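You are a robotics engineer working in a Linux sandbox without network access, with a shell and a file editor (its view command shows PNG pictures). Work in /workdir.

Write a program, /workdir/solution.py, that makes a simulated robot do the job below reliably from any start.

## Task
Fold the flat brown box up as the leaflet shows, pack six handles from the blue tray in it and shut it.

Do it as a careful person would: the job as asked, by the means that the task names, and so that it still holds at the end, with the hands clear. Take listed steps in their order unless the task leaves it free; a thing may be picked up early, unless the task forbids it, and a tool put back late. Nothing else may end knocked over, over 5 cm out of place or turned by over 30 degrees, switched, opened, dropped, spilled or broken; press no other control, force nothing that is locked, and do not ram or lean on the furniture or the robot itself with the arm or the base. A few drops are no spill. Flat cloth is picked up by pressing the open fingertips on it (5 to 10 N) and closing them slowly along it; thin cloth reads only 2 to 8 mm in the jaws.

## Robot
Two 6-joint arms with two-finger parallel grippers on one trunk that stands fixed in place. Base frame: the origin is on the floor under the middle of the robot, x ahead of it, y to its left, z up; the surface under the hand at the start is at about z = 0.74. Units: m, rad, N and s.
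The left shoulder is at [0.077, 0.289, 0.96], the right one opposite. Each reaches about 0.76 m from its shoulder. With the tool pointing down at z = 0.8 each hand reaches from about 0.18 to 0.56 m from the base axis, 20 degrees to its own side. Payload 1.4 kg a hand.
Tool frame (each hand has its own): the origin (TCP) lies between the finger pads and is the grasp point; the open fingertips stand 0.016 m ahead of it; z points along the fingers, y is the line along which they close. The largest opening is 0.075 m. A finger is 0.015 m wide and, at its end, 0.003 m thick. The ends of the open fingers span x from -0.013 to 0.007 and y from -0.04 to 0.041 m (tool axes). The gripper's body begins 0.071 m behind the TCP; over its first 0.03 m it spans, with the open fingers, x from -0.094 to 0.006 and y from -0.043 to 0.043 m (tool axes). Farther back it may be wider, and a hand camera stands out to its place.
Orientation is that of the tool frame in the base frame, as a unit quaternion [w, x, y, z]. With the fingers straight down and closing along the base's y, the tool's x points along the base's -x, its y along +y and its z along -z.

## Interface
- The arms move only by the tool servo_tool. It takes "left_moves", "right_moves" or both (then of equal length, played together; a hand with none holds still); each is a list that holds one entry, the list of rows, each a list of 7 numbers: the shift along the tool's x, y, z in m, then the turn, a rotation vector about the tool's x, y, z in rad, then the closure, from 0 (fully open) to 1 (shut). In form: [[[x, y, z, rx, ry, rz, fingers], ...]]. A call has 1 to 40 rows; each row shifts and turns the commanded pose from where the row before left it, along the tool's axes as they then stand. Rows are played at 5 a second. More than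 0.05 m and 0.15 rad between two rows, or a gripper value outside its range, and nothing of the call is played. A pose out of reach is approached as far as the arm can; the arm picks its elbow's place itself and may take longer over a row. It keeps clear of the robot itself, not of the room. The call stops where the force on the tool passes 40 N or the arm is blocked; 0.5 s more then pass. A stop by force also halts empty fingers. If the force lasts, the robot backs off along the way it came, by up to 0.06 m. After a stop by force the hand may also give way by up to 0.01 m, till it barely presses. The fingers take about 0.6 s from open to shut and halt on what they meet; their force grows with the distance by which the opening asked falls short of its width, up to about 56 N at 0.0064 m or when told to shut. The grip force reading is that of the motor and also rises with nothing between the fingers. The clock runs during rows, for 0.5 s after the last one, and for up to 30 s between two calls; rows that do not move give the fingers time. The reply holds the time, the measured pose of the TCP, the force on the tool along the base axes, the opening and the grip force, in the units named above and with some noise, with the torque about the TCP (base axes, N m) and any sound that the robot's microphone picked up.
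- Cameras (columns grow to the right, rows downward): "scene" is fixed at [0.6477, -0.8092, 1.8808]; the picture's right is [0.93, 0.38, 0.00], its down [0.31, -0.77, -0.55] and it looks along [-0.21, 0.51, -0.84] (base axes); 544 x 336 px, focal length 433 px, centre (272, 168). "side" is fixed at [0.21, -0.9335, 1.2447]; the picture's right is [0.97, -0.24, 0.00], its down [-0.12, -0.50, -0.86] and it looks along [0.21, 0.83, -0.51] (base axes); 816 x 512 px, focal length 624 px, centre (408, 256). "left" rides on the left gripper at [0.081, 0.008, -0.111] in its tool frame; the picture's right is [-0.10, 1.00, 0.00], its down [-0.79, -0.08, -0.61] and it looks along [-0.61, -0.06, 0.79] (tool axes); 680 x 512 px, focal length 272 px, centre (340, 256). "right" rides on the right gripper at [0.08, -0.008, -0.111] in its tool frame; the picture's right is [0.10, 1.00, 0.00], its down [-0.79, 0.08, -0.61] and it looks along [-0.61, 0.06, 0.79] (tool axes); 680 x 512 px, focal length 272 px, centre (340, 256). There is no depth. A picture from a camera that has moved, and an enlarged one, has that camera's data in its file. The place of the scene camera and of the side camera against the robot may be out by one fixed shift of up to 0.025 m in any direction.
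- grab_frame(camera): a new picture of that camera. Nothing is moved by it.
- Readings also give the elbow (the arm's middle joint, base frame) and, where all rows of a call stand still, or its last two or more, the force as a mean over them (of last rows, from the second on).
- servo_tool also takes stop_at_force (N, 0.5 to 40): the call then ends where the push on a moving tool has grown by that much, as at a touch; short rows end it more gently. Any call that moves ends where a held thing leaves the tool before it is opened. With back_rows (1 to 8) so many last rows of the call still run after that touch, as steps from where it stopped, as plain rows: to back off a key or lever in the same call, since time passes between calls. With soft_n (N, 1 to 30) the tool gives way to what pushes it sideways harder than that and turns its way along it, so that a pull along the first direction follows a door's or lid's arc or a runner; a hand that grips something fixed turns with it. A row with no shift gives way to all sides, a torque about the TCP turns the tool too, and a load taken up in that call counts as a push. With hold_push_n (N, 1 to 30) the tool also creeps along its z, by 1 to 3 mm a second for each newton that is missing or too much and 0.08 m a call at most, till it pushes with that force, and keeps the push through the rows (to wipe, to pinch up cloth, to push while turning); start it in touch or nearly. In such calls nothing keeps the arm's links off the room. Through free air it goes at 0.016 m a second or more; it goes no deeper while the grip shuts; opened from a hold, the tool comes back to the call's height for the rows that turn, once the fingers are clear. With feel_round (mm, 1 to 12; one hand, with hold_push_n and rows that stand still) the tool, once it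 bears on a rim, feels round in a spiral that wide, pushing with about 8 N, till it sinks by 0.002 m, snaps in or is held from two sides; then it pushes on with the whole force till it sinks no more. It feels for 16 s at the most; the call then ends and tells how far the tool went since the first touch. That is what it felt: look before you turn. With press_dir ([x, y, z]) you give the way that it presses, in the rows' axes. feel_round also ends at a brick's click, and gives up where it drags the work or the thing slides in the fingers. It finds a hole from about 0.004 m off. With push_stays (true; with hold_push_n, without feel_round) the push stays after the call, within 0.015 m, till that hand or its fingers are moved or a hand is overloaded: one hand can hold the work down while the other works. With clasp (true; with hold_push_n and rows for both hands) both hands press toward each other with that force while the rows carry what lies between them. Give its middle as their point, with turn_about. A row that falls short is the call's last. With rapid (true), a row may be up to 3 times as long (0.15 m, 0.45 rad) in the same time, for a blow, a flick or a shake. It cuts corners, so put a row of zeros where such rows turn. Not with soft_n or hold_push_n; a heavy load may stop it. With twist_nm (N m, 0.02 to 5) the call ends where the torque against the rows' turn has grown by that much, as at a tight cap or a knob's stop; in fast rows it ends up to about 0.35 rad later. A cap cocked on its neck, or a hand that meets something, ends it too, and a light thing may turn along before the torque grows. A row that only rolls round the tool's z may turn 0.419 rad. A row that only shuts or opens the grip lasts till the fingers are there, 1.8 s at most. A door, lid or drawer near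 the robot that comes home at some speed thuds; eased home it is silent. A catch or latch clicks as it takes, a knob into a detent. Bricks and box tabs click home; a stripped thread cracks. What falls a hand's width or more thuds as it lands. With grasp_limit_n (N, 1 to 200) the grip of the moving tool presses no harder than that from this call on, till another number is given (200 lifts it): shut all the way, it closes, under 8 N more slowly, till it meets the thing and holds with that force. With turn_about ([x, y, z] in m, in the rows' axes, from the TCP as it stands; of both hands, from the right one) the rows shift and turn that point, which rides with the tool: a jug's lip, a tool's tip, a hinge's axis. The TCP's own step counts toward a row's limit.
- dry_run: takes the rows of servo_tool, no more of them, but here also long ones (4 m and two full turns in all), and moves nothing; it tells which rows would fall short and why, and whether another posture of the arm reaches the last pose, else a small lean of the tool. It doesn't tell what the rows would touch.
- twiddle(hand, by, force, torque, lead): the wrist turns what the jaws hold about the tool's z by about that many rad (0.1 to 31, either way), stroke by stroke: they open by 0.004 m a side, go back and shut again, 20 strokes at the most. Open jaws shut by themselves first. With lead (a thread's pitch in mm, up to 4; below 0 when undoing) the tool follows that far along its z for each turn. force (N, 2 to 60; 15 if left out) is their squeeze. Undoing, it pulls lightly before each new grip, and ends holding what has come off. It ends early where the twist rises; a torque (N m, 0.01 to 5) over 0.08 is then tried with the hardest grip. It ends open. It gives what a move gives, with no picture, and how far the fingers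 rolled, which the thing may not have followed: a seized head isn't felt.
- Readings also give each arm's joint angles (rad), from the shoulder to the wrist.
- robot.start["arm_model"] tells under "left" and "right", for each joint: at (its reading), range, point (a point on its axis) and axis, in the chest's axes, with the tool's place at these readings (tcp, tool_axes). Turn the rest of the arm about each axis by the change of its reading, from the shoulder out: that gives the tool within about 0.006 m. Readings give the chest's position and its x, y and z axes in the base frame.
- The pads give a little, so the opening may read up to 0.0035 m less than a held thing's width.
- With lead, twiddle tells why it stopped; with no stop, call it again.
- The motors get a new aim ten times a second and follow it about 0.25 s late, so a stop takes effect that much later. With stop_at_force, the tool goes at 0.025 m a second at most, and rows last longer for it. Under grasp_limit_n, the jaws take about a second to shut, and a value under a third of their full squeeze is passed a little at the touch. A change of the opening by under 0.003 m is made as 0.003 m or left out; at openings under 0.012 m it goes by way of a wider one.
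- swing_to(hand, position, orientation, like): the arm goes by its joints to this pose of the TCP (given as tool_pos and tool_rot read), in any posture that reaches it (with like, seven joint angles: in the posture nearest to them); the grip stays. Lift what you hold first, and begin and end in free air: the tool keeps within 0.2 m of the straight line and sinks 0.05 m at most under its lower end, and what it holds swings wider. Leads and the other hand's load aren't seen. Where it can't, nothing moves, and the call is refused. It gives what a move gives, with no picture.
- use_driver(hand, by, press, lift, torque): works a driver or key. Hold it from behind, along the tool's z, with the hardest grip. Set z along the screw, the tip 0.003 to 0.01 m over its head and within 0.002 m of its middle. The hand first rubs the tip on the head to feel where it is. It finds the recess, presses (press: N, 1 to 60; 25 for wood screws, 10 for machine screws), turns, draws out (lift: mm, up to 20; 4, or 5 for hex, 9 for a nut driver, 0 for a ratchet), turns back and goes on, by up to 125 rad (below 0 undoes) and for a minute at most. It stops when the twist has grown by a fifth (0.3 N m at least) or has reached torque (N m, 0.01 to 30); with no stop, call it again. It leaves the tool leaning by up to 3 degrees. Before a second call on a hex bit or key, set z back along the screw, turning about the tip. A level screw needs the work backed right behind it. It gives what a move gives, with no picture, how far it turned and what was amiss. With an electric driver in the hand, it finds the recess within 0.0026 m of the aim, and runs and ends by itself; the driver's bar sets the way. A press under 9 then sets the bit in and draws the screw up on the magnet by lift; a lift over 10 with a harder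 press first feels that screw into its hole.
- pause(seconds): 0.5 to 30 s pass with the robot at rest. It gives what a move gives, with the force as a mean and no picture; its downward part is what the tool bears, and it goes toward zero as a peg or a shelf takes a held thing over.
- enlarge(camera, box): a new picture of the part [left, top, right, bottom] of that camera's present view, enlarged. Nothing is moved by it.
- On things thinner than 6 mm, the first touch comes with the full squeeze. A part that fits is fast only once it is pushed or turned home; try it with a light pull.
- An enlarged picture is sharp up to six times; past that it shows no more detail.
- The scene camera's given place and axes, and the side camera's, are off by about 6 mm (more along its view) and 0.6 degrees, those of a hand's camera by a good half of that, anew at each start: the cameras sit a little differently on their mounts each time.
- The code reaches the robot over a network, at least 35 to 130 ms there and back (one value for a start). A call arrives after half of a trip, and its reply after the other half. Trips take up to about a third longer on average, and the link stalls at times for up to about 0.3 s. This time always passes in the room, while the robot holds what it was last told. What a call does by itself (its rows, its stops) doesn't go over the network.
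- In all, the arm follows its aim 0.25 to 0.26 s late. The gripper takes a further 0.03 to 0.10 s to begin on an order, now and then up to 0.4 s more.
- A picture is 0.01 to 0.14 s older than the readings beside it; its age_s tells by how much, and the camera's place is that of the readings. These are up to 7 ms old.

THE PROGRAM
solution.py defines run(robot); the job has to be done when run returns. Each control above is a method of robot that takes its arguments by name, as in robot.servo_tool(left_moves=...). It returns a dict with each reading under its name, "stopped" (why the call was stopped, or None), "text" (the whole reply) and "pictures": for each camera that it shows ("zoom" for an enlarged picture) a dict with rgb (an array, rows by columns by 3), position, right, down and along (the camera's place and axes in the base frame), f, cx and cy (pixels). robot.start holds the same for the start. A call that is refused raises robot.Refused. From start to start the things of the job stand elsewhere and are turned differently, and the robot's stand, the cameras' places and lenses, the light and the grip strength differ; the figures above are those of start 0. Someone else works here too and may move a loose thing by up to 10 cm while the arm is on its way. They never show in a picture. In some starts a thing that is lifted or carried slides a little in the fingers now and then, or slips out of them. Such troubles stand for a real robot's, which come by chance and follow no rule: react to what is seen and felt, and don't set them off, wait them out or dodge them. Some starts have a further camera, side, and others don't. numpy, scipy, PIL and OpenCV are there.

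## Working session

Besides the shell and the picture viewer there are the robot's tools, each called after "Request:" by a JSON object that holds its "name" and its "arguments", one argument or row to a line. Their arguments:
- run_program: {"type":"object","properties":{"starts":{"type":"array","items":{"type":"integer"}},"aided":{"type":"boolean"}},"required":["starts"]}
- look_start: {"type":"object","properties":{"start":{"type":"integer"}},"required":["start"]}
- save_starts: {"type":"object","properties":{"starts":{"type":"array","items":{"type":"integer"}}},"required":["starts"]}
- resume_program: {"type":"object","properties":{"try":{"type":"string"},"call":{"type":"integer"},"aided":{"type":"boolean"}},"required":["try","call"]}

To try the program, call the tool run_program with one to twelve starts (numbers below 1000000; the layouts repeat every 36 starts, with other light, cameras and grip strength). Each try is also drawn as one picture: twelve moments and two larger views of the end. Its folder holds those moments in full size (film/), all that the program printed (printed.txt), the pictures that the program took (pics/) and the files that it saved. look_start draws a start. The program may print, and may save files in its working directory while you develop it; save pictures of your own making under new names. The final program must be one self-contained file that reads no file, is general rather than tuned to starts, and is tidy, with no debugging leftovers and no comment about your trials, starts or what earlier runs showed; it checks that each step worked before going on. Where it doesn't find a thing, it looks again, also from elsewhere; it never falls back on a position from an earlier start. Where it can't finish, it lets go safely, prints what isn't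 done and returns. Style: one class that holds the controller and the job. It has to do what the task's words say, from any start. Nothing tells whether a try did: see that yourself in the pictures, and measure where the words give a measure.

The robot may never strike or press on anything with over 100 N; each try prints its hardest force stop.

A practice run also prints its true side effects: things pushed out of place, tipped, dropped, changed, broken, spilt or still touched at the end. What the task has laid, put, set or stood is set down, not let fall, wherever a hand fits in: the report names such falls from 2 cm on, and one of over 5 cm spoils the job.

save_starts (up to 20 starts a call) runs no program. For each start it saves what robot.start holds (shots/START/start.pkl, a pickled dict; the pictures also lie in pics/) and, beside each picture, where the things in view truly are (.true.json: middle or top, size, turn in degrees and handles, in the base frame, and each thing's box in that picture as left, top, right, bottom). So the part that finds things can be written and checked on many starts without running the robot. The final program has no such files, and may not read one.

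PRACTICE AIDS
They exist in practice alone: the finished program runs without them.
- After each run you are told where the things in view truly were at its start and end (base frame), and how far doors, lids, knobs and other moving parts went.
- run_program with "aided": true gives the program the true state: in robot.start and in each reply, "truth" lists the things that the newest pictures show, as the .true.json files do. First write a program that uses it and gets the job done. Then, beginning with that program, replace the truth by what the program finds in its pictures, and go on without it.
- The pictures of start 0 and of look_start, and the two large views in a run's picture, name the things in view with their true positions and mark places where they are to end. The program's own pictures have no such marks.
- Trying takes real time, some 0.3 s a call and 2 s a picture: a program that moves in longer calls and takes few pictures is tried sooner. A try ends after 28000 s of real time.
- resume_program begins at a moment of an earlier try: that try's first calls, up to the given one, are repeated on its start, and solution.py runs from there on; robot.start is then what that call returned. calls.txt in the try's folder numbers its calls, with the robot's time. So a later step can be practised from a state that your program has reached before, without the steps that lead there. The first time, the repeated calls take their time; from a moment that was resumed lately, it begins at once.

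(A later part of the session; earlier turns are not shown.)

```bash
cd /workdir; cat src/b_vis.py
```

```text
# ---------------------------------------------------------------- the blank

CARD = 0.0028


def blank_panels():
    """The panels of the blank: parent, a point of the crease, the way out from it, outline (mm)."""
    both = lambda half: half + [(-u, v) for u, v in half[::-1]]
    table = {
        'base': (None, (0, 0), 0, both([(86.5, -76.5), (86.5, 76.5)])),
        'front': ('base', (0, 76.5), 90, both([(88, 76.5), (88, 124.7)])),
        'rim': ('front', (0, 124.7), 90, both([(83.3, 124.7), (83, 131.5)])),
        'inner': ('rim', (0, 131.5), 90, both([(83, 131.5), (80.3, 176.5)])),
        'back': ('base', (0, -76.5), -90, both([(86.5, -124.7), (86.5, -76.5)])),
        'lid': ('back', (0, -124.7), -90, both([(82, -267), (82, -124.7)])),
        'flap': ('lid', (0, -267), -90, both([(64.7, -305), (77, -267)])),
    }
    for name, k in (('far', 1), ('near', -1)):
        flip = lambda points: [(k * u, v) for u, v in points][::k]
        table[name + ' side'] = ('base', (k * 86.5, 0), 90 - 90 * k,
                                 flip([(86.5, -73.1), (134.4, -73.1), (134.4, 73.1), (86.5, 73.1)]))
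        table[name + ' front ear'] = (name + ' side', (k * 110, 73.1), 90,
                                      flip([(89.5, 73.1), (132, 73.1), (132, 113), (122, 132), (89.5, 132)]))
        table[name + ' back ear'] = (name + ' side', (k * 110, -73.1), -90,
                                     flip([(89.5, -127), (122, -127), (132, -107), (132, -73.1), (89.5, -73.1)]))
        table[name + ' wing'] = ('lid', (k * 82, -200), 90 - 90 * k,
                                 flip([(82, -258), (121.3, -243), (121.3, -173), (113, -156), (105, -143),
                                       (95, -133), (82, -127.5)]))
    panels = {}
    for name, (parent, point, way, outline) in table.items():
        corners = np.c_[A(outline) / 1000, np.full(len(outline), CARD / 2)]
        panels[name] = dict(parent=parent, point=A([point[0] / 1000, point[1] / 1000, CARD / 2]), way=rad(way),
                            axis=cross(rot(UP * rad(way))[:, 0], UP), corners=corners,
                            chain=(panels[parent]['chain'] + [name]) if parent else [])
    return panels


PANELS = blank_panels()
NAMES = list(PANELS)
HINGES = NAMES[1:]
# How far each kind of panel may be folded, and the step in which it is searched.
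SWINGS = dict(side=(0, 112, 2), ear=(-12, 115, 3), wing=(-12, 115, 3), flap=(-24, 115, 3), front=(0, 98, 2), rim=(0, 100, 3),
              inner=(-5, 112, 3), back=(0, 100, 2), lid=(-10, 135, 1.5))
# The rim's and the inner wall's angles on their way from flat to doubled over.
CURLS = ((0, 0), (9, 7), (30, 15), (57, 32), (70, 65), (82, 98))


def edge_samples(step=0.005):
    """Points along every panel's outline and along the slots: place, direction, panel, kind."""
    rows = []
    for k, (name, panel) in enumerate(PANELS.items()):
        creases = [p for n, p in PANELS.items() if p['parent'] and name in (n, p['parent'])]
        lines = [(a, b, None) for a, b in zip(panel['corners'], np.roll(panel['corners'], -1, 0))]
        if name == 'base':
            lines += [(A([u, 0.0698, CARD]), A([u + 0.034, 0.0698, CARD]), SLOT) for u in (-0.064, 0.030)]
        for a, b, kind in lines:
            length = norm(b - a)
            folded = any(max(norm(cross(q - p['point'], p['axis'])) for q in (a, b)) < 0.001
                         for p in creases)
            count = int(length / step)
            for t in (np.arange(count) + 0.5) / max(count, 1):
                point = a + (b - a) * t
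                if name == 'inner' and point[1] > 0.176 and 0.03 < abs(point[0]) < 0.064:
                    point = point + [0, 0.0025, 0]
                rows.append([*point, *(b - a) / length, k, kind or (CREASE if folded else CUT)])
    rows = A(rows)
    return rows[:, :3], rows[:, 3:6], rows[:, 6].astype(int), rows[:, 7].astype(int)


CREASE, CUT, SLOT = range(3)
EDGE_POINT, EDGE_WAY, EDGE_PANEL, EDGE_KIND = edge_samples()


def face_samples(name, step=0.014):
    """Points spread over a panel's face."""
    corners = PANELS[name]['corners'][:, :2]
    grid = itertools.product(*[np.arange(low + step / 2, high, step) for low, high in zip(corners.min(0), corners.max(0))])
    return A([(u, v, CARD / 2) for u, v in grid if cv2.pointPolygonTest(np.float32(corners), (u, v), False) > 0]).reshape(-1, 3)


PANEL_POINTS = {name: np.vstack([EDGE_POINT[EDGE_PANEL == k], face_samples(name)]) for k, name in enumerate(NAMES)}


def carried_by(hinge):
    return [k for k, name in enumerate(NAMES) if hinge in PANELS[name]['chain']]


def panel_poses(B, angles):
    """For each panel, the map from the flat blank to where it is now."""
    poses = {'base': B}
    for name in HINGES:
        panel = PANELS[name]
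        poses[name] = poses[panel['parent']] @ turn_about(panel['point'], panel['axis'] * rad(angles[name]))
    return poses


def behind(lengths, angles, short, roll):
    """Where a leaning fingertip backs a row of panels, this far short of their end (mm, in the first crease's frame)."""
    way = lambda angle: A([np.cos(rad(angle)), np.sin(rad(angle))])
    totals = np.cumsum(angles)
    end = [0, 1.4] + way(totals) @ lengths
    return end - short * way(max(totals[-1], 100 + roll)) + 1.4 * way(totals[-1] - 90)


CORNERS = A([np.pad(panel['corners'], ((0, 7 - len(panel['corners'])), (0, 0)), 'edge') for panel in PANELS.values()])
INWARD = cross(UP, np.roll(CORNERS, -1, 1) - CORNERS)


def card_hits(poses, eye, points):
    """For each panel, how far along the ray from eye to each point it is met (1 is at the point)."""
    origin, rays = (eye - poses[:, None, :3, 3]) @ poses[:, :3, :3], (points - eye) @ poses[:, :3, :3]
    t = (CARD / 2 - origin[..., 2]) / (rays[..., 2] + 1e-12)
    inside = INWARD @ (origin + rays * t[..., None]).transpose(0, 2, 1) >= np.sum(CORNERS * INWARD, 2, keepdims=True)
    return np.where(inside.all(1) & (t > 0), t, np.inf)


# ---------------------------------------------------------------- the pictures

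def colours(picture):
    """Adds the colour planes that the searches use."""
    rgb = cv2.GaussianBlur(picture['rgb'].astype(np.float32), (0, 0), 0.8)
    red, green, blue = rgb[..., 0], rgb[..., 1], rgb[..., 2]
    orange = (red - blue > 0.64 * red + 2) & (green < 0.63 * red)
    brown = (red - blue > 0.2 * red + 3) & (green > blue) & ~orange
    hue = (green - (red + blue) / 2) / np.maximum(red - blue, 8) - np.maximum(red - 150, 0) / 1600
    return dict(picture, hue=hue, light=np.log(rgb.mean(2) + 6), brown=brown,
                orange=orange, blue=blue - red > 0.3 * blue + 5, warmth=(red - blue) / (red + 1))


def wood_colour(view):
    """The table's hue, warmth and light in a picture that shows a good deal of it; card is yellower and paler."""
    hue = cv2.GaussianBlur(view['hue'], (0, 0), 2)
    lit = cv2.erode(np.uint8(view['brown'] & (view['warmth'] > 0.36)), np.ones((11, 11))) > 0
    counts, steps = np.histogram(hue[lit], 50, (-0.25, 0.25))
    first = np.argmax(counts > min(1500, counts.max() / 4))
    wood = lit & (abs(hue - steps[first + counts[first:first + 5].argmax()] - 0.005) < 0.025)
    return [float(np.median(view[plane][wood])) for plane in ('hue', 'warmth', 'light')]


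def prepare(view, wood, mount, gap):
    """Adds how much each pixel looks like card (1) or like what lies behind it (-1), and what may hide the card."""
    black = (view['warmth'] < wood[1] - 0.2) & (view['light'] < wood[2] - 0.35) & ~view['blue']
    lit = np.clip((view['light'] - wood[2] + 1.5) / 0.6, 0, 1)
    hidden = cv2.morphologyEx(np.uint8(black & (lit > 0.1)), cv2.MORPH_OPEN, np.ones((5, 5)))
    for k in (1, -1):
        cv2.fillConvexPoly(hidden, cv2.convexHull(np.int32(pixels(view, mount, (FINGER + [0, gap / 2, 0]) * [1, k, 1]))), 1)
    other = cv2.dilate(hidden | (view['orange'] & (lit > 0.8)), np.ones((5, 5)))
    card = lit * np.clip(np.minimum((view['hue'] - wood[0]) / 0.04 - 1, (view['warmth'] - wood[1] + 0.2) / 0.05), -1.2, 1.2)
    shrunk = lambda plane: cv2.resize(plane, None, fx=0.25, fy=0.25, interpolation=cv2.INTER_AREA)
    grip = np.clip((view['warmth'] - wood[1] - 0.07) / 0.07, -1, 1) * np.where(view['orange'], lit, lit ** 3)
    return dict(view, card=card, other=other, handle=np.where(hidden > 0, 0, grip), coarse=np.clip(1.5 * shrunk(card), -1, 1) * shrunk(1 - other))


def pixels(view, C, points):
    local = (A(points) - C[:3, 3]) @ C[:3, :3]
    return local[..., :2] / np.maximum(local[..., 2:], 1e-3) * view['f'] + [view['cx'], view['cy']]


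def sample(plane, uv, outside=None):
    """A plane's values at pixel places; beyond its border, the nearest ones or a given value."""
    border = dict(borderMode=cv2.BORDER_REPLICATE) if outside is None else dict(borderValue=outside)
    if not uv.size:
        return np.zeros(uv.shape[:-1])
    places = np.float32(np.clip(uv, -1e4, 1e4) - 0.5).reshape(-1, uv.shape[-2], 2)
    return cv2.remap(plane.view(np.uint8) if plane.dtype == bool else plane, places, None, cv2.INTER_LINEAR, **border).reshape(uv.shape[:-1])


def silhouette(view, C, B, angles):
    """Which pixels of the coarse picture the box covers."""
    poses = inv(C) @ A(list(panel_poses(B, angles).values()))
    local = CORNERS @ poses[:, :3, :3].transpose(0, 2, 1) + poses[:, None, :3, 3]
    mask = np.zeros(view['coarse'].shape, np.uint8)
    for corners in local[local[..., 2].max(1) > 0.02]:
        if corners[:, 2].min() < 0.02:
            corners = np.linspace(corners, np.roll(corners, -1, 0), 12, axis=1).reshape(-1, 3)
            corners = corners[corners[:, 2] > 0.02]
        uv = corners[:, :2] / corners[:, 2:] * view['f'] + [view['cx'], view['cy']]
        cv2.fillConvexPoly(mask, np.int32(uv * 2 - 4), 1, shift=3)
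    return mask > 0


def visible_edges(view, C, B, angles, only=None):
    """The card's edges that this camera should see: outlines against the table, and cut edges before card."""
    poses = A(list(panel_poses(B, angles).values()))
    index = np.arange(len(EDGE_KIND)) if only is None else np.flatnonzero(np.isin(EDGE_PANEL, only))
    T = poses[EDGE_PANEL[index]]
    point = np.einsum('nij,nj->ni', T[:, :3, :3], EDGE_POINT[index]) + T[:, :3, 3]
    way, normal = np.einsum('nij,nj->ni', T[:, :3, :3], EDGE_WAY[index]), T[:, :3, 2]
    eye = C[:3, 3]
    ray = point - eye
    across = cross(way, ray)
    across /= norm(across, axis=1, keepdims=True)
    across *= np.sign(np.sum(across * cross(way, normal), 1) + 1e-12)[:, None]
    rim = point + normal * (CARD / 2 * np.sign(np.sum(normal * across, 1)))[:, None]
    distance = norm(ray, axis=1)
    hidden = card_hits(poses, eye, point)
    hidden[EDGE_PANEL[index], np.arange(len(index))] = np.inf
    seen = (hidden.min(0) > 1 - 0.004 / distance) & (ray @ C[:3, 2] > 0.04)
    beyond = np.minimum(*[card_hits(poses, eye, rim + across * gap).min(0) for gap in (0.0012, 0.004)])
    kind = EDGE_KIND[index]
    outline = np.isinf(beyond) & (kind != SLOT)
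    before_card = (kind == SLOT) | (np.isfinite(beyond) & ((beyond - 1) * distance > np.where(kind == CUT, 0.008, 0.02)))
    point = np.where((outline | (kind == CREASE))[:, None], rim, point)
    uv = pixels(view, C, point)
    along = pixels(view, C, point + way * 1e-4) - uv
    along /= norm(along, axis=1, keepdims=True) + 1e-12
    out = np.c_[-along[:, 1], along[:, 0]]
    out *= np.sign(np.sum(out * (pixels(view, C, point + across * 1e-4) - uv), 1))[:, None]
    keep = seen & (outline | before_card) & (sample(view['other'], uv, 1) == 0)
    found = dict(point=point, uv=uv, along=along, out=out, outline=outline, panel=EDGE_PANEL[index])
    crowd = np.maximum(1 - cdist(uv[keep], uv[keep]) / 7, 0).sum(1)
    return dict({key: value[keep] for key, value in found.items()}, worth=1 / crowd), poses


def edge_response(view, edges, reach):
    """How much like the expected edge the picture looks across each one; 1 is a clear edge."""
    offsets = np.arange(-reach - 4, reach + 4.01, 0.5)
    if not len(edges['uv']):
        return offsets[8:-8], np.zeros((0, len(offsets) - 16))
    line = edges['uv'][:, None] + offsets[None, :, None] * edges['out'][:, None]
    band = line[None] + A([-2.0, 0, 2.0])[:, None, None, None] * edges['along'][None, :, None]
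    card, light = sample(view['card'], band).mean(0), sample(view['light'], band).mean(0)
    run = lambda plane, kernel: cv2.filter2D(plane, -1, A([kernel], np.float32), borderType=cv2.BORDER_REPLICATE)
    step = run(card, np.r_[np.ones(4), 0, -np.ones(4)] / 4)
    dark = np.minimum(run(light, np.r_[np.ones(4) / 4, np.zeros(2), -np.ones(5) / 5, np.zeros(6)]),
                      run(light, np.r_[np.zeros(6), -np.ones(5) / 5, np.zeros(2), np.ones(4) / 4])) / 0.10
    shade = abs(run(light, np.r_[np.ones(4), 0, -np.ones(4)] / 4)) / 0.25
    response = np.where(edges['outline'][:, None], np.maximum(step, np.minimum(shade, 0.55)), np.maximum(dark, np.minimum(shade, 0.9)))
    response[sample(view['other'], line, 1) > 0] = 0
    return offsets[8:-8], response[:, 8:-8]


def edge_score(view, C, B, angles, only, reach):
    """Edges found where a state of the box puts them count for it, missing ones against."""
    edges, _ = visible_edges(view, C, B, angles, only)
    offsets, response = edge_response(view, edges, reach)
    best = (np.clip(response, 0, 1) * (1 - 0.3 * (offsets / reach) ** 2)).max(1)
    return float(np.sum((best - 0.45) * edges['worth']))


def area_score(view, C, B, angles):
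    """Card seen where a state of the box puts it counts for it, and all else that is seen there against."""
    return 0.05 * float(view['coarse'][silhouette(view, C, B, angles)].sum())


def scan_hinges(shots, B, angles, hinges):
    """Turns each hinge through its range and keeps the angle that the pictures (view and camera) speak for most."""
    for name in hinges:
        now, swing = angles[name], np.arange(*SWINGS[name.split()[-1]])
        tries = [angles] + [dict(angles, **{name: angle}) for angle in swing]
        if name == 'front' and 'rim' in hinges:
            tries += [dict(angles, front=front, rim=rim, inner=inner) for front in swing[::3] for rim, inner in CURLS]
        if name == 'back':
            coarse = [dict(angles, back=back, lid=lid) for back in range(0, 95, 10) for lid in range(0, 135, 10)]
            tries += [dict(angles, back=angle, lid=angles['lid'] + now - angle) for angle in swing]
            tries += sorted(coarse, key=lambda tried: -sum(area_score(*shot, B, tried) for shot in shots))[:5]
        angles = max(tries, key=lambda tried: sum(area_score(*shot, B, tried) + edge_score(*shot, B, tried, carried_by(name), 3)
                                                  for shot in shots) - min(abs(tried[name] - now) / 5, 4))
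    return angles


def scan_places(shots, card, about):
    """The few places on the table at which these points of card fall on most card in the pictures."""
    places = A(list(itertools.product(np.arange(0.26, 0.66, 0.012), np.arange(-0.48, 0.12, 0.012), [0])), float)
    rated = []
    for turn in about + rad(np.arange(-42, 43, 6)):
        points = places[:, None] + move(place_pose([0, 0, turn]), card[::len(card) // 160 + 1])
        scores = sum(sample(view['coarse'], pixels(view, C, points) / 4, 0).sum(1) for view, C in shots)
        rated += [(scores[k], places[k] + [0, 0, turn]) for k in np.argsort(-scores)[:30]]
    best = []
    for _, place in sorted(rated, key=lambda entry: -entry[0]):
        if len(best) < 3 and all(norm((place - other) * [1, 1, 0.12]) > 0.028 for other in best):
            best.append(place)
    return best


def fit_box(views, cameras, state, cover, angles, free, reaches):
    """Fits the state and the hinges (free gives their spreads in degrees) to the pictures.

    The state ends with the box's place; cameras gives the cameras' poses for a state.
    """
    count = len(state)
    prior = np.r_[state, rad([angles[name] for name in HINGES])]
    known = np.diag(np.r_[np.zeros(count), rad([free[name] for name in HINGES]) ** -2.0])
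    known[:count, :count] = inv(cover)
    x, start = prior.copy(), cameras(state)
    swings = A([[difference(*pair) / 1e-5 for pair in zip(cameras(state + step), start)] for step in np.eye(count)[:-3] * 1e-5])
    for reach in reaches:
        rows = [edge_rows(view, C, swings[:, k], place_pose(x[count - 3:count]), angles, reach)
                for k, (view, C) in enumerate(zip(views, cameras(x[:count])))]
        J, miss, strength, worth, outline = (np.concatenate(part) for part in zip(*rows))
        trust = (strength > 0.5) * worth * np.where(outline, 1, 0.3) / max(1.5, reach / 2) ** 2
        change = np.zeros(len(x))
        for _ in range(5):
            weight = trust / (1 + ((miss - J @ change) / max(0.8, reach / 4)) ** 2)
            information = J.T @ (J * weight[:, None]) + known
            change = np.linalg.solve(information, J.T @ (weight * miss) + known @ (prior - x))
        x += change
        angles = dict(zip(HINGES, deg(x[count:])))
    good = float(worth @ ((strength > 0.5) & (abs(miss - J @ change) < 1.5)))
    return dict(state=x[:count], cover=inv(information)[:count, :count], angles=angles, good=good, share=good / (worth.sum() + 1))


def edge_rows(view, C, swings, B, angles, reach):
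    """For each edge in view: how it moves with the state and the hinges, its miss, its clearness, its worth and its kind."""
    edges, poses = visible_edges(view, C, B, angles)
    P = edges['point']
    pull = np.stack([np.sum((pixels(view, C, P + e) - edges['uv']) * edges['out'], 1) / 1e-5 for e in np.eye(3) * 1e-5], 1)
    motions = [-swing[:3] - cross(swing[3:], P - C[:3, 3]) for swing in swings]
    motions += [A([1.0, 0, 0]), A([0, 1.0, 0]), cross(UP, P - B[:3, 3])]
    for name, T in zip(HINGES, poses[1:]):
        moved = np.isin(edges['panel'], carried_by(name))
        motions.append(cross(T[:3, :3] @ PANELS[name]['axis'], P - move(T, PANELS[name]['point'])) * moved[:, None])
    J = np.stack([np.sum(pull * motion, 1) for motion in motions], 1)
    return J, *edge_misses(view, edges, reach), edges['worth'], edges['outline']


def edge_misses(view, edges, reach):
    """How far across itself each edge lies from the likeliest edge in the picture, and how clear that one is."""
    offsets, response = edge_response(view, edges, reach)
    rows, last = np.arange(len(response)), len(offsets) - 2
    j = np.clip((np.minimum(response, 1.0) + 0.1 * response - 0.2 * abs(offsets) / reach).argmax(1), 1, last)
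    for _ in range(3):
        j = np.clip(j + (response[rows, j + 1] > response[rows, j]) - (response[rows, j - 1] > response[rows, j]), 1, last)
    a, b, c = response[rows, j - 1], response[rows, j], response[rows, j + 1]
    return offsets[j] + np.clip(0.25 * (a - c) / np.minimum(a - 2 * b + c, -1e-6), -0.5, 0.5), b


HANDLE_HEIGHT = TABLE + 0.017
HANDLE = A([(x, y * k, z) for along, girth in ((17, 14), (21, 9)) for y in (along,) for k in (1, -1)
            for x, z in girth * A([(np.cos(a), np.sin(a)) for a in rad(np.arange(22.5, 360, 45))]) * 1.1])[:, [1, 0, 2]] / 1000


def find_handles(view, C):
    """The handles in a picture, as x, y, z and heading; each is fitted to the largest orange patch that is left."""
    def covered(handle):
        outline = cv2.convexHull(np.int32(pixels(view, C, move(pose(handle[:3], rot(UP * handle[3])), HANDLE)) * 8 - 4))
        return cv2.fillConvexPoly(np.zeros((2 * half, 2 * half), np.uint8), outline - 8 * A([u - half, v - half], np.int32), 1, shift=3) > 0

    def climb(handle):
        score = lambda tried: window[covered(tried)].sum()
        for size in (8, 4, 4, 2, 2, 1, 1, 0.5):
            for way in (mm(1, 0, 0, 0), mm(0, 1, 0, 0), A([0, 0, 0, 0.05])):
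                handle = max((handle + k * size * way for k in (0, 1, -1)), key=score)
        return score(handle), handle

    half, found = 110, []
    left = cv2.copyMakeBorder(np.float32(view['handle']), *[half] * 4, cv2.BORDER_CONSTANT, value=0)
    for _ in range(14):
        depth = cv2.distanceTransform(cv2.morphologyEx(np.uint8(left > 0.5), cv2.MORPH_CLOSE, np.ones((3, 3))), cv2.DIST_L2, 3)
        v, u = A(np.unravel_index(depth.argmax(), depth.shape)) - half
        if depth.max() < 4:
            break
        window, ray = left[v:v + 2 * half, u:u + 2 * half], C[:3, :3] @ [u - view['cx'], v - view['cy'], view['f']]
        centre = C[:3, 3] + ray * (HANDLE_HEIGHT - C[2, 3]) / min(ray[2], -1)
        score, handle = max((climb(np.r_[centre, heading]) for heading in rad([-60, -15, 30, 75])), key=lambda tried: tried[0])
        inside = covered(handle)
        if score > 0.4 * inside.sum() > 80:
            found.append(handle)
        window[cv2.dilate(np.uint8(inside), np.ones((3, 3))) > 0] = 0
        cv2.circle(window, (half, half), int(depth.max()), 0, -1)
    return found


FINGER = A([[6.3, 23.3, -60], [6.3, 23.4, -50], [6.3, 15.6, -31], [6.3, 7.5, -12], [6.3, 2.6, 15.3], [6.3, 0, 15.3],
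            [-5.7, 0, 15.3], [-23.4, 0, -8], [-42.9, 0, -38]]) / 1000


def fit_mount(view, mount, gap):
    """Corrects the camera's place on the hand by the outline of the open fingers."""
    points, ways = [], []
    for k in (1, -1):
        corners = (FINGER + [0, gap / 2, 0]) * [1, k, 1]
        for a, b, count in zip(corners, corners[1:], (1, 5, 5, 8, 2, 4, 6, 6)):
            points += [a + (b - a) * t for t in (np.arange(count) + 0.5) / count]
            ways += [unit(b - a) * k] * count
    points, ways = A(points), A(ways)
    light = cv2.GaussianBlur(view['rgb'].max(2).astype(np.float32), (0, 0), 0.6)
    shifted = lambda x: pose(mount[:3, 3] + x[:3], mount[:3, :3] @ rot(x[3:]))
    spread, x = np.r_[[0.003] * 3, [0.0045] * 3], np.zeros(6)
    for reach in (20, 14, 10, 6, 4, 3, 3):
        uv = pixels(view, shifted(x), points)
        along = pixels(view, shifted(x), points + ways * 1e-4) - uv
        out = np.c_[-along[:, 1], along[:, 0]] / norm(along, axis=1, keepdims=True)
        offsets = np.arange(-reach, reach + 0.01, 0.25)
        across = lambda shift: sample(light, uv[:, None] + (offsets + shift)[None, :, None] * out[:, None])
        response = across(1) - across(-1)
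        miss, clear = offsets[response.argmax(1)], response.max(1) > 12
        J = np.stack([np.sum((pixels(view, shifted(x + e), points) - uv) * out, 1) / 1e-5 for e in np.eye(6) * 1e-5], 1)
        change = np.zeros(6)
        for _ in range(5):
            weight = clear / 0.36 / (1 + ((miss - J @ change) / max(0.4, reach / 6)) ** 2)
            change = np.linalg.solve(J.T @ (J * weight[:, None]) + np.diag(spread ** -2.0), J.T @ (weight * miss) - x / spread ** 2)
        x += change
    return shifted(x)


def camera_pose(picture):
    return pose(picture['position'], np.c_[picture['right'], picture['down'], picture['along']])
```

Request:
{"name": "run_program", "arguments": {
  "starts": [39,40,46,38,41,43,47,49,51,52,53,54],
  "aided": true
}}

```text
start 39: the program ran to its end; ended at 2022 s after 859 calls; force stops 0; side effects: none; picture: runs/115_start39/film.png
truly, at the start (base frame, m): flat brown box middle [0.418, -0.295, 0.741], turned -180.0 degrees; handle middle [0.489, 0.003, 0.757], turned -160.0 degrees; flat brown box inside top [0.418, -0.297, 0.743], turned -180.0 degrees; handle middle [0.419, -0.013, 0.757], turned -170.0 degrees; handle middle [0.383, 0.153, 0.757], turned -174.0 degrees; handle middle [0.401, 0.07, 0.757], turned -163.0 degrees; handle middle [0.471, 0.086, 0.757], turned -171.0 degrees; handle middle [0.453, 0.169, 0.757], turned -164.0 degrees; flat brown box right side middle [0.308, -0.296, 0.741], turned to 0.0 degrees (shut 90.0, open 0.0); flat brown box right front ear middle [0.307, -0.193, 0.741], turned to -0.0 degrees (shut 90.0, open 0.0); flat brown box front wall middle [0.418, -0.194, 0.741], turned to -0.0 degrees (shut 90.0, open 0.0); flat brown box wall top middle [0.417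, -0.167, 0.741], turned to -0.0 degrees (shut 90.0, open 0.0); flat brown box inner wall middle [0.417, -0.14, 0.741], turned to 0.0 degrees (shut 90.0, open 0.0); flat brown box right back ear middle [0.308, -0.396, 0.741], turned to 0.0 degrees (shut 90.0, open 0.0); flat brown box back wall middle [0.419, -0.396, 0.741], turned to -0.0 degrees (shut 90.0, open 0.0); flat brown box left side middle [0.529, -0.294, 0.741], turned to 0.0 degrees (shut 90.0, open 0.0)
truly, at the end (base frame, m): flat brown box middle [0.38, -0.157, 0.741], turned 156.0 degrees; handle middle [0.399, -0.211, 0.756], turned 67.0 degrees; flat brown box inside top [0.38, -0.158, 0.743], turned 156.0 degrees; handle middle [0.431, -0.143, 0.756], turned -112.0 degrees; handle middle [0.412, -0.177, 0.756], turned 63.0 degrees; handle middle [0.325, -0.177, 0.756], turned -113.0 degrees; handle middle [0.362, -0.109, 0.756], turned -114.0 degrees; handle middle [0.341, -0.144, 0.756], turned -112.0 degrees; flat brown box back wall middle [0.348, -0.227, 0.766], turned to 87.3 degrees (shut 90.0, open 0.0); flat brown box right back ear middle [0.296, -0.199, 0.766], turned to 89.4 degrees (shut 90.0, open 0.0); flat brown box left back ear middle [0.404, -0.248, 0.765], turned to 89.5 degrees (shut 90.0, open 0.0); flat brown box lid middle [0.377, -0.163, 0.79], turned to 92.1 degrees (shut 90.0, open 0.0); flat brown box right lid wing middle [0.303, -0.126, 0.772], turned to 87.7 degrees (shut 90.0, open 0.0); flat brown box right side middle [0.301, -0.121, 0.766], turned to 89.6 degrees (shut 90.0, open 0.0); flat brown box left lid wing middle [0.454, -0.194, 0.772], turned to 88.0 degrees (shut 90.0, open 0.0); flat brown box left side middle [0.459, -0.192, 0.766], turned to 90.8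 degrees (shut 90.0, open 0.0)
truly, parts that move: flat brown box right side turns from 90 (shut) to 0 (open) degrees: 0 at the start, 0 to 140.4 on the way, 89.6 at the end; flat brown box right front ear turns from 90 (shut) to 0 (open) degrees: -0 at the start, -8.7 to 156.5 on the way, 89.6 at the end; flat brown box front wall turns from 90 (shut) to 0 (open) degrees: -0 at the start, -0.5 to 91.3 on the way, 89.5 at the end; flat brown box wall top turns from 90 (shut) to 0 (open) degrees: -0 at the start, -0.2 to 98.7 on the way, 81.8 at the end; flat brown box inner wall turns from 90 (shut) to 0 (open) degrees: 0 at the start, 0 to 108.5 on the way, 97.2 at the end; flat brown box right back ear turns from 90 (shut) to 0 (open) degrees: 0 at the start, -8.9 to 156.7 on the way, 89.4 at the end; flat brown box back wall turns from 90 (shut) to 0 (open) degrees: -0 at the start, -1.6 to 90.6 on the way, 87.3 at the end; flat brown box left side turns from 90 (shut) to 0 (open) degrees: 0 at the start, 0 to 140 on the way, 90.8 at the end

start 40: the program ran to its end; ended at 1624 s after 675 calls; force stops 0; side effects: none; picture: runs/115_start40/film.png
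truly, at the start (base frame, m): flat brown box middle [0.368, -0.062, 0.741], turned 162.0 degrees; handle middle [0.391, 0.211, 0.757], turned -92.0 degrees; flat brown box inside top [0.367, -0.064, 0.743], turned 162.0 degrees; handle middle [0.56, 0.222, 0.757], turned -88.0 degrees; handle middle [0.475, 0.216, 0.757], turned -81.0 degrees; handle middle [0.471, 0.288, 0.757], turned -89.0 degrees; handle middle [0.386, 0.283, 0.757], turned -82.0 degrees; handle middle [0.556, 0.293, 0.757], turned -78.0 degrees; flat brown box right side middle [0.263, -0.028, 0.741], turned to 0.0 degrees (shut 90.0, open 0.0); flat brown box right front ear middle [0.294, 0.069, 0.741], turned to -0.0 degrees (shut 90.0, open 0.0); flat brown box right back ear middle [0.232, -0.123, 0.741], turned to 0.0 degrees (shut 90.0, open 0.0); flat brown box front wall middle [0.399, 0.034, 0.741], turned to -0.0 degrees (shut 90.0, open 0.0); flat brown box wall top middle [0.407, 0.06, 0.741], turned to -0.0 degrees (shut 90.0, open 0.0); blue tray middle [0.473, 0.252, 0.746], turned -86.0 degrees; flat brown box back wall middle [0.337, -0.158, 0.741], turned to -0.0 degrees (shut 90.0, open 0.0); flat brown box inner wall middle [0.416, 0.086, 0.741], turned to 0.0 degrees (shut 90.0, open 0.0)
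truly, at the end (base frame, m): flat brown box middle [0.41, -0.115, 0.741], turned 154.0 degrees; flat brown box inside top [0.409, -0.116, 0.743], turned 154.0 degrees; handle middle [0.437, -0.132, 0.756], turned -115.0 degrees; handle middle [0.356, -0.134, 0.756], turned -115.0 degrees; handle middle [0.39, -0.066, 0.756], turned -118.0 degrees; handle middle [0.373, -0.1, 0.756], turned -116.0 degrees; flat brown box back wall middle [0.376, -0.185, 0.766], turned to 87.1 degrees (shut 90.0, open 0.0); flat brown box right back ear middle [0.324, -0.154, 0.766], turned to 89.4 degrees (shut 90.0, open 0.0); flat brown box left back ear middle [0.432, -0.207, 0.766], turned to 89.4 degrees (shut 90.0, open 0.0); blue tray middle [0.473, 0.252, 0.746], turned -86.0 degrees; flat brown box lid middle [0.407, -0.121, 0.793], turned to 89.9 degrees (shut 90.0, open 0.0); flat brown box right lid wing middle [0.334, -0.081, 0.775], turned to 87.5 degrees (shut 90.0, open 0.0); bare sleeve middle [0.325, -0.567, 0.748], turned 78.0 degrees; flat brown box right side middle [0.332, -0.077, 0.766], turned to 88.9 degrees (shut 90.0, open 0.0); flat brown box left lid wing middle [0.483, -0.154, 0.775], turned to 88.0 degrees (shut 90.0, open 0.0); bare sleeve middle [0.385, -0.562, 0.748], turned -82.0 degrees
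truly, parts that move: flat brown box right side turns from 90 (shut) to 0 (open) degrees: 0 at the start, 0 to 139.8 on the way, 88.9 at the end; flat brown box right front ear turns from 90 (shut) to 0 (open) degrees: -0 at the start, -7.5 to 156.8 on the way, 89.6 at the end; flat brown box right back ear turns from 90 (shut) to 0 (open) degrees: 0 at the start, -7.8 to 157.1 on the way, 89.4 at the end; flat brown box front wall turns from 90 (shut) to 0 (open) degrees: -0 at the start, -0 to 91.4 on the way, 89.4 at the end; flat brown box wall top turns from 90 (shut) to 0 (open) degrees: -0 at the start, -0.2 to 98.4 on the way, 82 at the end; flat brown box back wall turns from 90 (shut) to 0 (open) degrees: -0 at the start, -0.3 to 90.6 on the way, 87.1 at the end; flat brown box inner wall turns from 90 (shut) to 0 (open) degrees: 0 at the start, 0 to 106.9 on the way, 97.1 at the end; flat brown box lid turns from 90 (shut) to 0 (open) degrees: -0 at the start, -0.6 to 89.9 on the way, 89.9 at the end

start 46: the program ran to its end; ended at 1602 s after 671 calls; force stops 0; side effects: none; picture: runs/115_start46/film.png
truly, at the start (base frame, m): flat brown box middle [0.405, -0.232, 0.741], turned 171.0 degrees; handle middle [0.522, 0.062, 0.757], turned 88.0 degrees; flat brown box inside top [0.405, -0.234, 0.743], turned 171.0 degrees; handle middle [0.606, 0.052, 0.757], turned 77.0 degrees; handle middle [0.429, 0.0, 0.757], turned 91.0 degrees; handle middle [0.437, 0.072, 0.757], turned 81.0 degrees; handle middle [0.598, -0.019, 0.757], turned 87.0 degrees; handle middle [0.513, -0.01, 0.757], turned 80.0 degrees; flat brown box right side middle [0.296, -0.216, 0.741], turned to 0.0 degrees (shut 90.0, open 0.0); flat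 brown box right front ear middle [0.311, -0.115, 0.741], turned to -0.0 degrees (shut 90.0, open 0.0); flat brown box front wall middle [0.42, -0.133, 0.741], turned to -0.0 degrees (shut 90.0, open 0.0); flat brown box wall top middle [0.424, -0.106, 0.741], turned to -0.0 degrees (shut 90.0, open 0.0); flat brown box inner wall middle [0.428, -0.079, 0.741], turned to 0.0 degrees (shut 90.0, open 0.0); flat brown box right back ear middle [0.281, -0.315, 0.741], turned to 0.0 degrees (shut 90.0, open 0.0); flat brown box back wall middle [0.39, -0.332, 0.741], turned to -0.0 degrees (shut 90.0, open 0.0); flat brown box left side middle [0.515, -0.249, 0.741], turned to 0.0 degrees (shut 90.0, open 0.0)
truly, at the end (base frame, m): flat brown box middle [0.418, -0.146, 0.741], turned 157.0 degrees; handle middle [0.442, -0.202, 0.756], turned 69.0 degrees; flat brown box inside top [0.417, -0.148, 0.743], turned 157.0 degrees; handle middle [0.471, -0.128, 0.756], turned 68.0 degrees; handle middle [0.456, -0.166, 0.756], turned 69.0 degrees; handle middle [0.375, -0.173, 0.756], turned 68.0 degrees; handle middle [0.414, -0.105, 0.756], turned 69.0 degrees; handle middle [0.393, -0.141, 0.756], turned 65.0 degrees; flat brown box right back ear middle [0.334, -0.19, 0.766], turned to 89.5 degrees (shut 90.0, open 0.0); flat brown box back wall middle [0.387, -0.218, 0.766], turned to 87.3 degrees (shut 90.0, open 0.0); flat brown box left back ear middle [0.443, -0.237, 0.765], turned to 89.4 degrees (shut 90.0, open 0.0); flat brown box lid middle [0.415, -0.153, 0.791], turned to 91.3 degrees (shut 90.0, open 0.0); flat brown box right lid wing middle [0.341, -0.117, 0.773], turned to 87.6 degrees (shut 90.0, open 0.0); flat brown box right side middle [0.338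, -0.112, 0.766], turned to 89.0 degrees (shut 90.0, open 0.0); flat brown box left lid wing middle [0.492, -0.183, 0.773], turned to 88.0 degrees (shut 90.0, open 0.0); flat brown box left side middle [0.497, -0.181, 0.766], turned to 90.5 degrees (shut 90.0, open 0.0)
truly, parts that move: flat brown box right side turns from 90 (shut) to 0 (open) degrees: 0 at the start, 0 to 139.3 on the way, 89 at the end; flat brown box right front ear turns from 90 (shut) to 0 (open) degrees: -0 at the start, -10 to 156.9 on the way, 89.6 at the end; flat brown box front wall turns from 90 (shut) to 0 (open) degrees: -0 at the start, -1 to 91.3 on the way, 89.5 at the end; flat brown box wall top turns from 90 (shut) to 0 (open) degrees: -0 at the start, -0.2 to 98.7 on the way, 80.9 at the end; flat brown box inner wall turns from 90 (shut) to 0 (open) degrees: 0 at the start, 0 to 107.9 on the way, 98.1 at the end; flat brown box right back ear turns from 90 (shut) to 0 (open) degrees: 0 at the start, -9.9 to 156.8 on the way, 89.5 at the end; flat brown box back wall turns from 90 (shut) to 0 (open) degrees: -0 at the start, -0.4 to 90.6 on the way, 87.3 at the end; flat brown box left side turns from 90 (shut) to 0 (open) degrees: 0 at the start, 0 to 138.1 on the way, 90.5 at the end

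start 38: the program did not end by itself; ended at 604 s after 227 calls; force stops 0; side effects: none; picture: runs/115_start38/film.png
truly, at the start (base frame, m): flat brown box middle [0.499, -0.175, 0.741], turned 167.0 degrees; handle middle [0.565, 0.17, 0.757], turned -66.0 degrees; flat brown box inside top [0.498, -0.177, 0.743], turned 167.0 degrees; handle middle [0.423, 0.053, 0.757], turned -80.0 degrees; handle middle [0.586, 0.101, 0.757], turned -76.0 degrees; handle middle [0.504, 0.077, 0.757], turned -69.0 degrees; handle middle [0.484, 0.146, 0.757], turned -77.0 degrees; handle middle [0.402, 0.122, 0.757], turned -70.0 degrees; flat brown box right side middle [0.391, -0.151, 0.741], turned to 0.0 degrees (shut 90.0, open 0.0); flat brown box right front ear middle [0.413, -0.051, 0.741], turned to -0.0 degrees (shut 90.0, open 0.0); flat brown box right back ear middle [0.369, -0.249, 0.741], turned to 0.0 degrees (shut 90.0, open 0.0); flat brown box front wall middle [0.52, -0.077, 0.741], turned to -0.0 degrees (shut 90.0, open 0.0); flat brown box wall top middle [0.526, -0.05, 0.741], turned to -0.0 degrees (shut 90.0, open 0.0); flat brown box back wall middle [0.477, -0.274, 0.741], turned to -0.0 degrees (shut 90.0, open 0.0); flat brown box inner wall middle [0.532, -0.024, 0.741], turned to 0.0 degrees (shut 90.0, open 0.0); flat brown box right lid wing middle [0.358, -0.348, 0.741], turned to 0.0 degrees (shut 90.0, open 0.0)
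truly, at the end (base frame, m): flat brown box middle [0.4, -0.198, 0.742], turned -177.0 degrees; handle middle [0.565, 0.17, 0.757], turned -66.0 degrees; flat brown box inside top [0.401, -0.2, 0.743], turned -177.0 degrees; handle middle [0.423, 0.053, 0.757], turned -80.0 degrees; handle middle [0.586, 0.101, 0.757], turned -76.0 degrees; handle middle [0.504, 0.077, 0.757], turned -69.0 degrees; handle middle [0.484, 0.146, 0.757], turned -77.0 degrees; handle middle [0.402, 0.122, 0.757], turned -70.0 degrees; flat brown box left back ear middle [0.468, -0.267, 0.769], turned to 91.5 degrees (shut 90.0, open 0.0); flat brown box left side middle [0.49, -0.193, 0.765], turned to 82.0 degrees (shut 90.0, open 0.0); flat brown box left front ear middle [0.457, -0.122, 0.769], turned to 92.4 degrees (shut 90.0, open 0.0); flat brown box right side middle [0.31, -0.203, 0.765], turned to 79.1 degrees (shut 90.0, open 0.0); flat brown box back wall middle [0.406, -0.298, 0.742], turned to -0.0 degrees (shut 90.0, open 0.0); flat brown box front wall middle [0.395, -0.097, 0.742], turned to -0.0 degrees (shut 90.0, open 0.0); flat brown box right front ear middle [0.303, -0.101, 0.765], turned to -0.9 degrees (shut 90.0, open 0.0); flat brown box wall top middle [0.393, -0.07, 0.742], turned to -0.2 degrees (shut 90.0, open 0.0)
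truly, parts that move: flat brown box right side turns from 90 (shut) to 0 (open) degrees: 0 at the start, 0 to 136.9 on the way, 79.1 at the end; flat brown box right front ear turns from 90 (shut) to 0 (open) degrees: -0 at the start, -3.3 to 0.2 on the way, -0.9 at the end; flat brown box right back ear turns from 90 (shut) to 0 (open) degrees: 0 at the start, -3.5 to 0 on the way, -0.9 at the end; flat brown box front wall turns from 90 (shut) to 0 (open) degrees: -0 at the start, -4.2 to 3.1 on the way, -0 at the end; flat brown box wall top turns from 90 (shut) to 0 (open) degrees: -0 at the start, -0.2 to 1.7 on the way, -0.2 at the end; flat brown box back wall turns from 90 (shut) to 0 (open) degrees: -0 at the start, -1.7 to 0.2 on the way, -0 at the end; flat brown box inner wall turns from 90 (shut) to 0 (open) degrees: 0 at the start, 0 to 2.5 on the way, 0.2 at the end; flat brown box right lid wing turns from 90 (shut) to 0 (open) degrees: 0 at the start, 0 to 0 on the way, 0 at the end

start 41: the program ran to its end; ended at 1737 s after 722 calls; force stops 0; side effects: none; picture: runs/115_start41/film.png
truly, at the start (base frame, m): flat brown box middle [0.43, -0.17, 0.741], turned 180.0 degrees; handle middle [0.514, 0.126, 0.757], turned -80.0 degrees; flat brown box inside top [0.43, -0.172, 0.743], turned 180.0 degrees; handle middle [0.333, 0.162, 0.757], turned -74.0 degrees; handle middle [0.499, 0.197, 0.757], turned -70.0 degrees; handle middle [0.416, 0.179, 0.757], turned -81.0 degrees; handle middle [0.431, 0.109, 0.757], turned -73.0 degrees; handle middle [0.348, 0.091, 0.757], turned -84.0 degrees; blue tray middle [0.423, 0.144, 0.746], turned -78.0 degrees; flat brown box right front ear middle [0.32, -0.067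, 0.741], turned to -0.0 degrees (shut 90.0, open 0.0); flat brown box right side middle [0.319, -0.17, 0.741], turned to 0.0 degrees (shut 90.0, open 0.0); flat brown box front wall middle [0.43, -0.069, 0.741], turned to -0.0 degrees (shut 90.0, open 0.0); flat brown box wall top middle [0.43, -0.042, 0.741], turned to -0.0 degrees (shut 90.0, open 0.0); flat brown box inner wall middle [0.43, -0.015, 0.741], turned to 0.0 degrees (shut 90.0, open 0.0); flat brown box right back ear middle [0.319, -0.27, 0.741], turned to 0.0 degrees (shut 90.0, open 0.0); flat brown box back wall middle [0.43, -0.271, 0.741], turned to -0.0 degrees (shut 90.0, open 0.0)
truly, at the end (base frame, m): flat brown box middle [0.414, -0.109, 0.741], turned 154.0 degrees; handle middle [0.424, -0.16, 0.756], turned -114.0 degrees; flat brown box inside top [0.414, -0.11, 0.743], turned 154.0 degrees; handle middle [0.463, -0.089, 0.756], turned -114.0 degrees; handle middle [0.396, -0.059, 0.756], turned -41.0 degrees; handle middle [0.443, -0.128, 0.756], turned -114.0 degrees; handle middle [0.359, -0.129, 0.756], turned -113.0 degrees; handle middle [0.376, -0.094, 0.756], turned -115.0 degrees; flat brown box back wall middle [0.381, -0.179, 0.766], turned to 87.1 degrees (shut 90.0, open 0.0); flat brown box right back ear middle [0.328, -0.149, 0.766], turned to 89.4 degrees (shut 90.0, open 0.0); flat brown box left back ear middle [0.436, -0.201, 0.765], turned to 89.4 degrees (shut 90.0, open 0.0); blue tray middle [0.423, 0.144, 0.746], turned -78.0 degrees; flat brown box lid middle [0.411, -0.115, 0.793], turned to 90.0 degrees (shut 90.0, open 0.0); flat brown box right lid wing middle [0.338, -0.076, 0.775], turned to 87.7 degrees (shut 90.0, open 0.0); flat brown box right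 side middle [0.336, -0.071, 0.766], turned to 88.9 degrees (shut 90.0, open 0.0); flat brown box left lid wing middle [0.487, -0.148, 0.775], turned to 88.1 degrees (shut 90.0, open 0.0)
truly, parts that move: flat brown box right front ear turns from 90 (shut) to 0 (open) degrees: -0 at the start, -7.7 to 156.7 on the way, 89.6 at the end; flat brown box right side turns from 90 (shut) to 0 (open) degrees: 0 at the start, 0 to 139.9 on the way, 88.9 at the end; flat brown box front wall turns from 90 (shut) to 0 (open) degrees: -0 at the start, -0.6 to 91.3 on the way, 89.4 at the end; flat brown box wall top turns from 90 (shut) to 0 (open) degrees: -0 at the start, -0.2 to 98.6 on the way, 82.7 at the end; flat brown box inner wall turns from 90 (shut) to 0 (open) degrees: 0 at the start, 0 to 108.3 on the way, 96.3 at the end; flat brown box right back ear turns from 90 (shut) to 0 (open) degrees: 0 at the start, -8 to 156.7 on the way, 89.4 at the end; flat brown box back wall turns from 90 (shut) to 0 (open) degrees: -0 at the start, -0.8 to 90.6 on the way, 87.1 at the end; flat brown box right lid wing turns from 90 (shut) to 0 (open) degrees: 0 at the start, 0 to 148.1 on the way, 87.7 at the end

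start 43: the program ran to its end; ended at 2333 s after 994 calls; force stops 0; side effects: none; picture: runs/115_start43/film.png
truly, at the start (base frame, m): flat brown box middle [0.405, -0.168, 0.741], turned -167.0 degrees; handle middle [0.383, 0.147, 0.757], turned 82.0 degrees; flat brown box inside top [0.405, -0.169, 0.743], turned -167.0 degrees; handle middle [0.552, 0.128, 0.757], turned 78.0 degrees; handle middle [0.468, 0.137, 0.757], turned 89.0 degrees; handle middle [0.544, 0.056, 0.757], turned 88.0 degrees; handle middle [0.459, 0.066, 0.757], turned 81.0 degrees; handle middle [0.375, 0.076, 0.757], turned 92.0 degrees; flat brown box right front ear middle [0.274, -0.092, 0.741], turned to -0.0 degrees (shut 90.0, open 0.0); flat brown box right side middle [0.297, -0.192, 0.741], turned to -0.0 degrees (shut 90.0, open 0.0); flat brown box front wall middle [0.382, -0.069, 0.741], turned to -0.0 degrees (shut 90.0, open 0.0); flat brown box wall top middle [0.376, -0.043, 0.741], turned to -0.0 degrees (shut 90.0, open 0.0); flat brown box inner wall middle [0.37, -0.016, 0.741], turned to 0.0 degrees (shut 90.0, open 0.0); flat brown box right back ear middle [0.319, -0.29, 0.741], turned to 0.0 degrees (shut 90.0, open 0.0); flat brown box left front ear middle [0.49, -0.043, 0.741], turned to -0.0 degrees (shut 90.0, open 0.0); flat brown box back wall middle [0.427, -0.266, 0.741], turned to -0.0 degrees (shut 90.0, open 0.0)
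truly, at the end (base frame, m): flat brown box middle [0.42, -0.092, 0.741], turned 156.0 degrees; handle middle [0.44, -0.148, 0.756], turned 64.0 degrees; flat brown box inside top [0.419, -0.093, 0.743], turned 156.0 degrees; handle middle [0.473, -0.076, 0.756], turned 67.0 degrees; handle middle [0.447, -0.111, 0.756], turned 60.0 degrees; handle middle [0.374, -0.118, 0.756], turned 68.0 degrees; handle middle [0.407, -0.049, 0.756], turned 67.0 degrees; handle middle [0.392, -0.084, 0.756], turned 68.0 degrees; flat brown box lid flap middle [0.385, -0.171, 0.932], turned to 50.5 degrees (shut 90.0, open 0.0); flat brown box lid middle [0.378, -0.188, 0.849], turned to 44.6 degrees (shut 90.0, open 0.0); flat brown box right lid wing middle [0.309, -0.138, 0.851], turned to 87.8 degrees (shut 90.0, open 0.0); flat brown box left lid wing middle [0.465, -0.207, 0.851], turned to 73.3 degrees (shut 90.0, open 0.0); flat brown box back wall middle [0.383, -0.177, 0.76], turned to 48.2 degrees (shut 90.0, open 0.0); flat brown box right back ear middle [0.336, -0.134, 0.766], turned to 91.7 degrees (shut 90.0, open 0.0); flat brown box left back ear middle [0.446, -0.182, 0.766], turned to 91.6 degrees (shut 90.0, open 0.0); blue tray middle [0.463, 0.102, 0.746], turned 84.0 degrees
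truly, parts that move: flat brown box right front ear turns from 90 (shut) to 0 (open) degrees: -0 at the start, -9.8 to 156 on the way, 89.6 at the end; flat brown box right side turns from 90 (shut) to 0 (open) degrees: -0 at the start, -0 to 140.9 on the way, 88.9 at the end; flat brown box front wall turns from 90 (shut) to 0 (open) degrees: -0 at the start, -0.2 to 91.4 on the way, 89.4 at the end; flat brown box wall top turns from 90 (shut) to 0 (open) degrees: -0 at the start, -0.2 to 98.5 on the way, 83.7 at the end; flat brown box inner wall turns from 90 (shut) to 0 (open) degrees: 0 at the start, 0 to 108.2 on the way, 95.4 at the end; flat brown box right back ear turns from 90 (shut) to 0 (open) degrees: 0 at the start, -10.1 to 156.8 on the way, 91.7 at the end; flat brown box left front ear turns from 90 (shut) to 0 (open) degrees: -0 at the start, -8.2 to 145.6 on the way, 89.9 at the end; flat brown box back wall turns from 90 (shut) to 0 (open) degrees: -0 at the start, -0.1 to 90.6 on the way, 48.2 at the end

start 47: the program did not end by itself; ended at 228 s after 96 calls; force stops 0; side effects: none; picture: runs/115_start47/film.png
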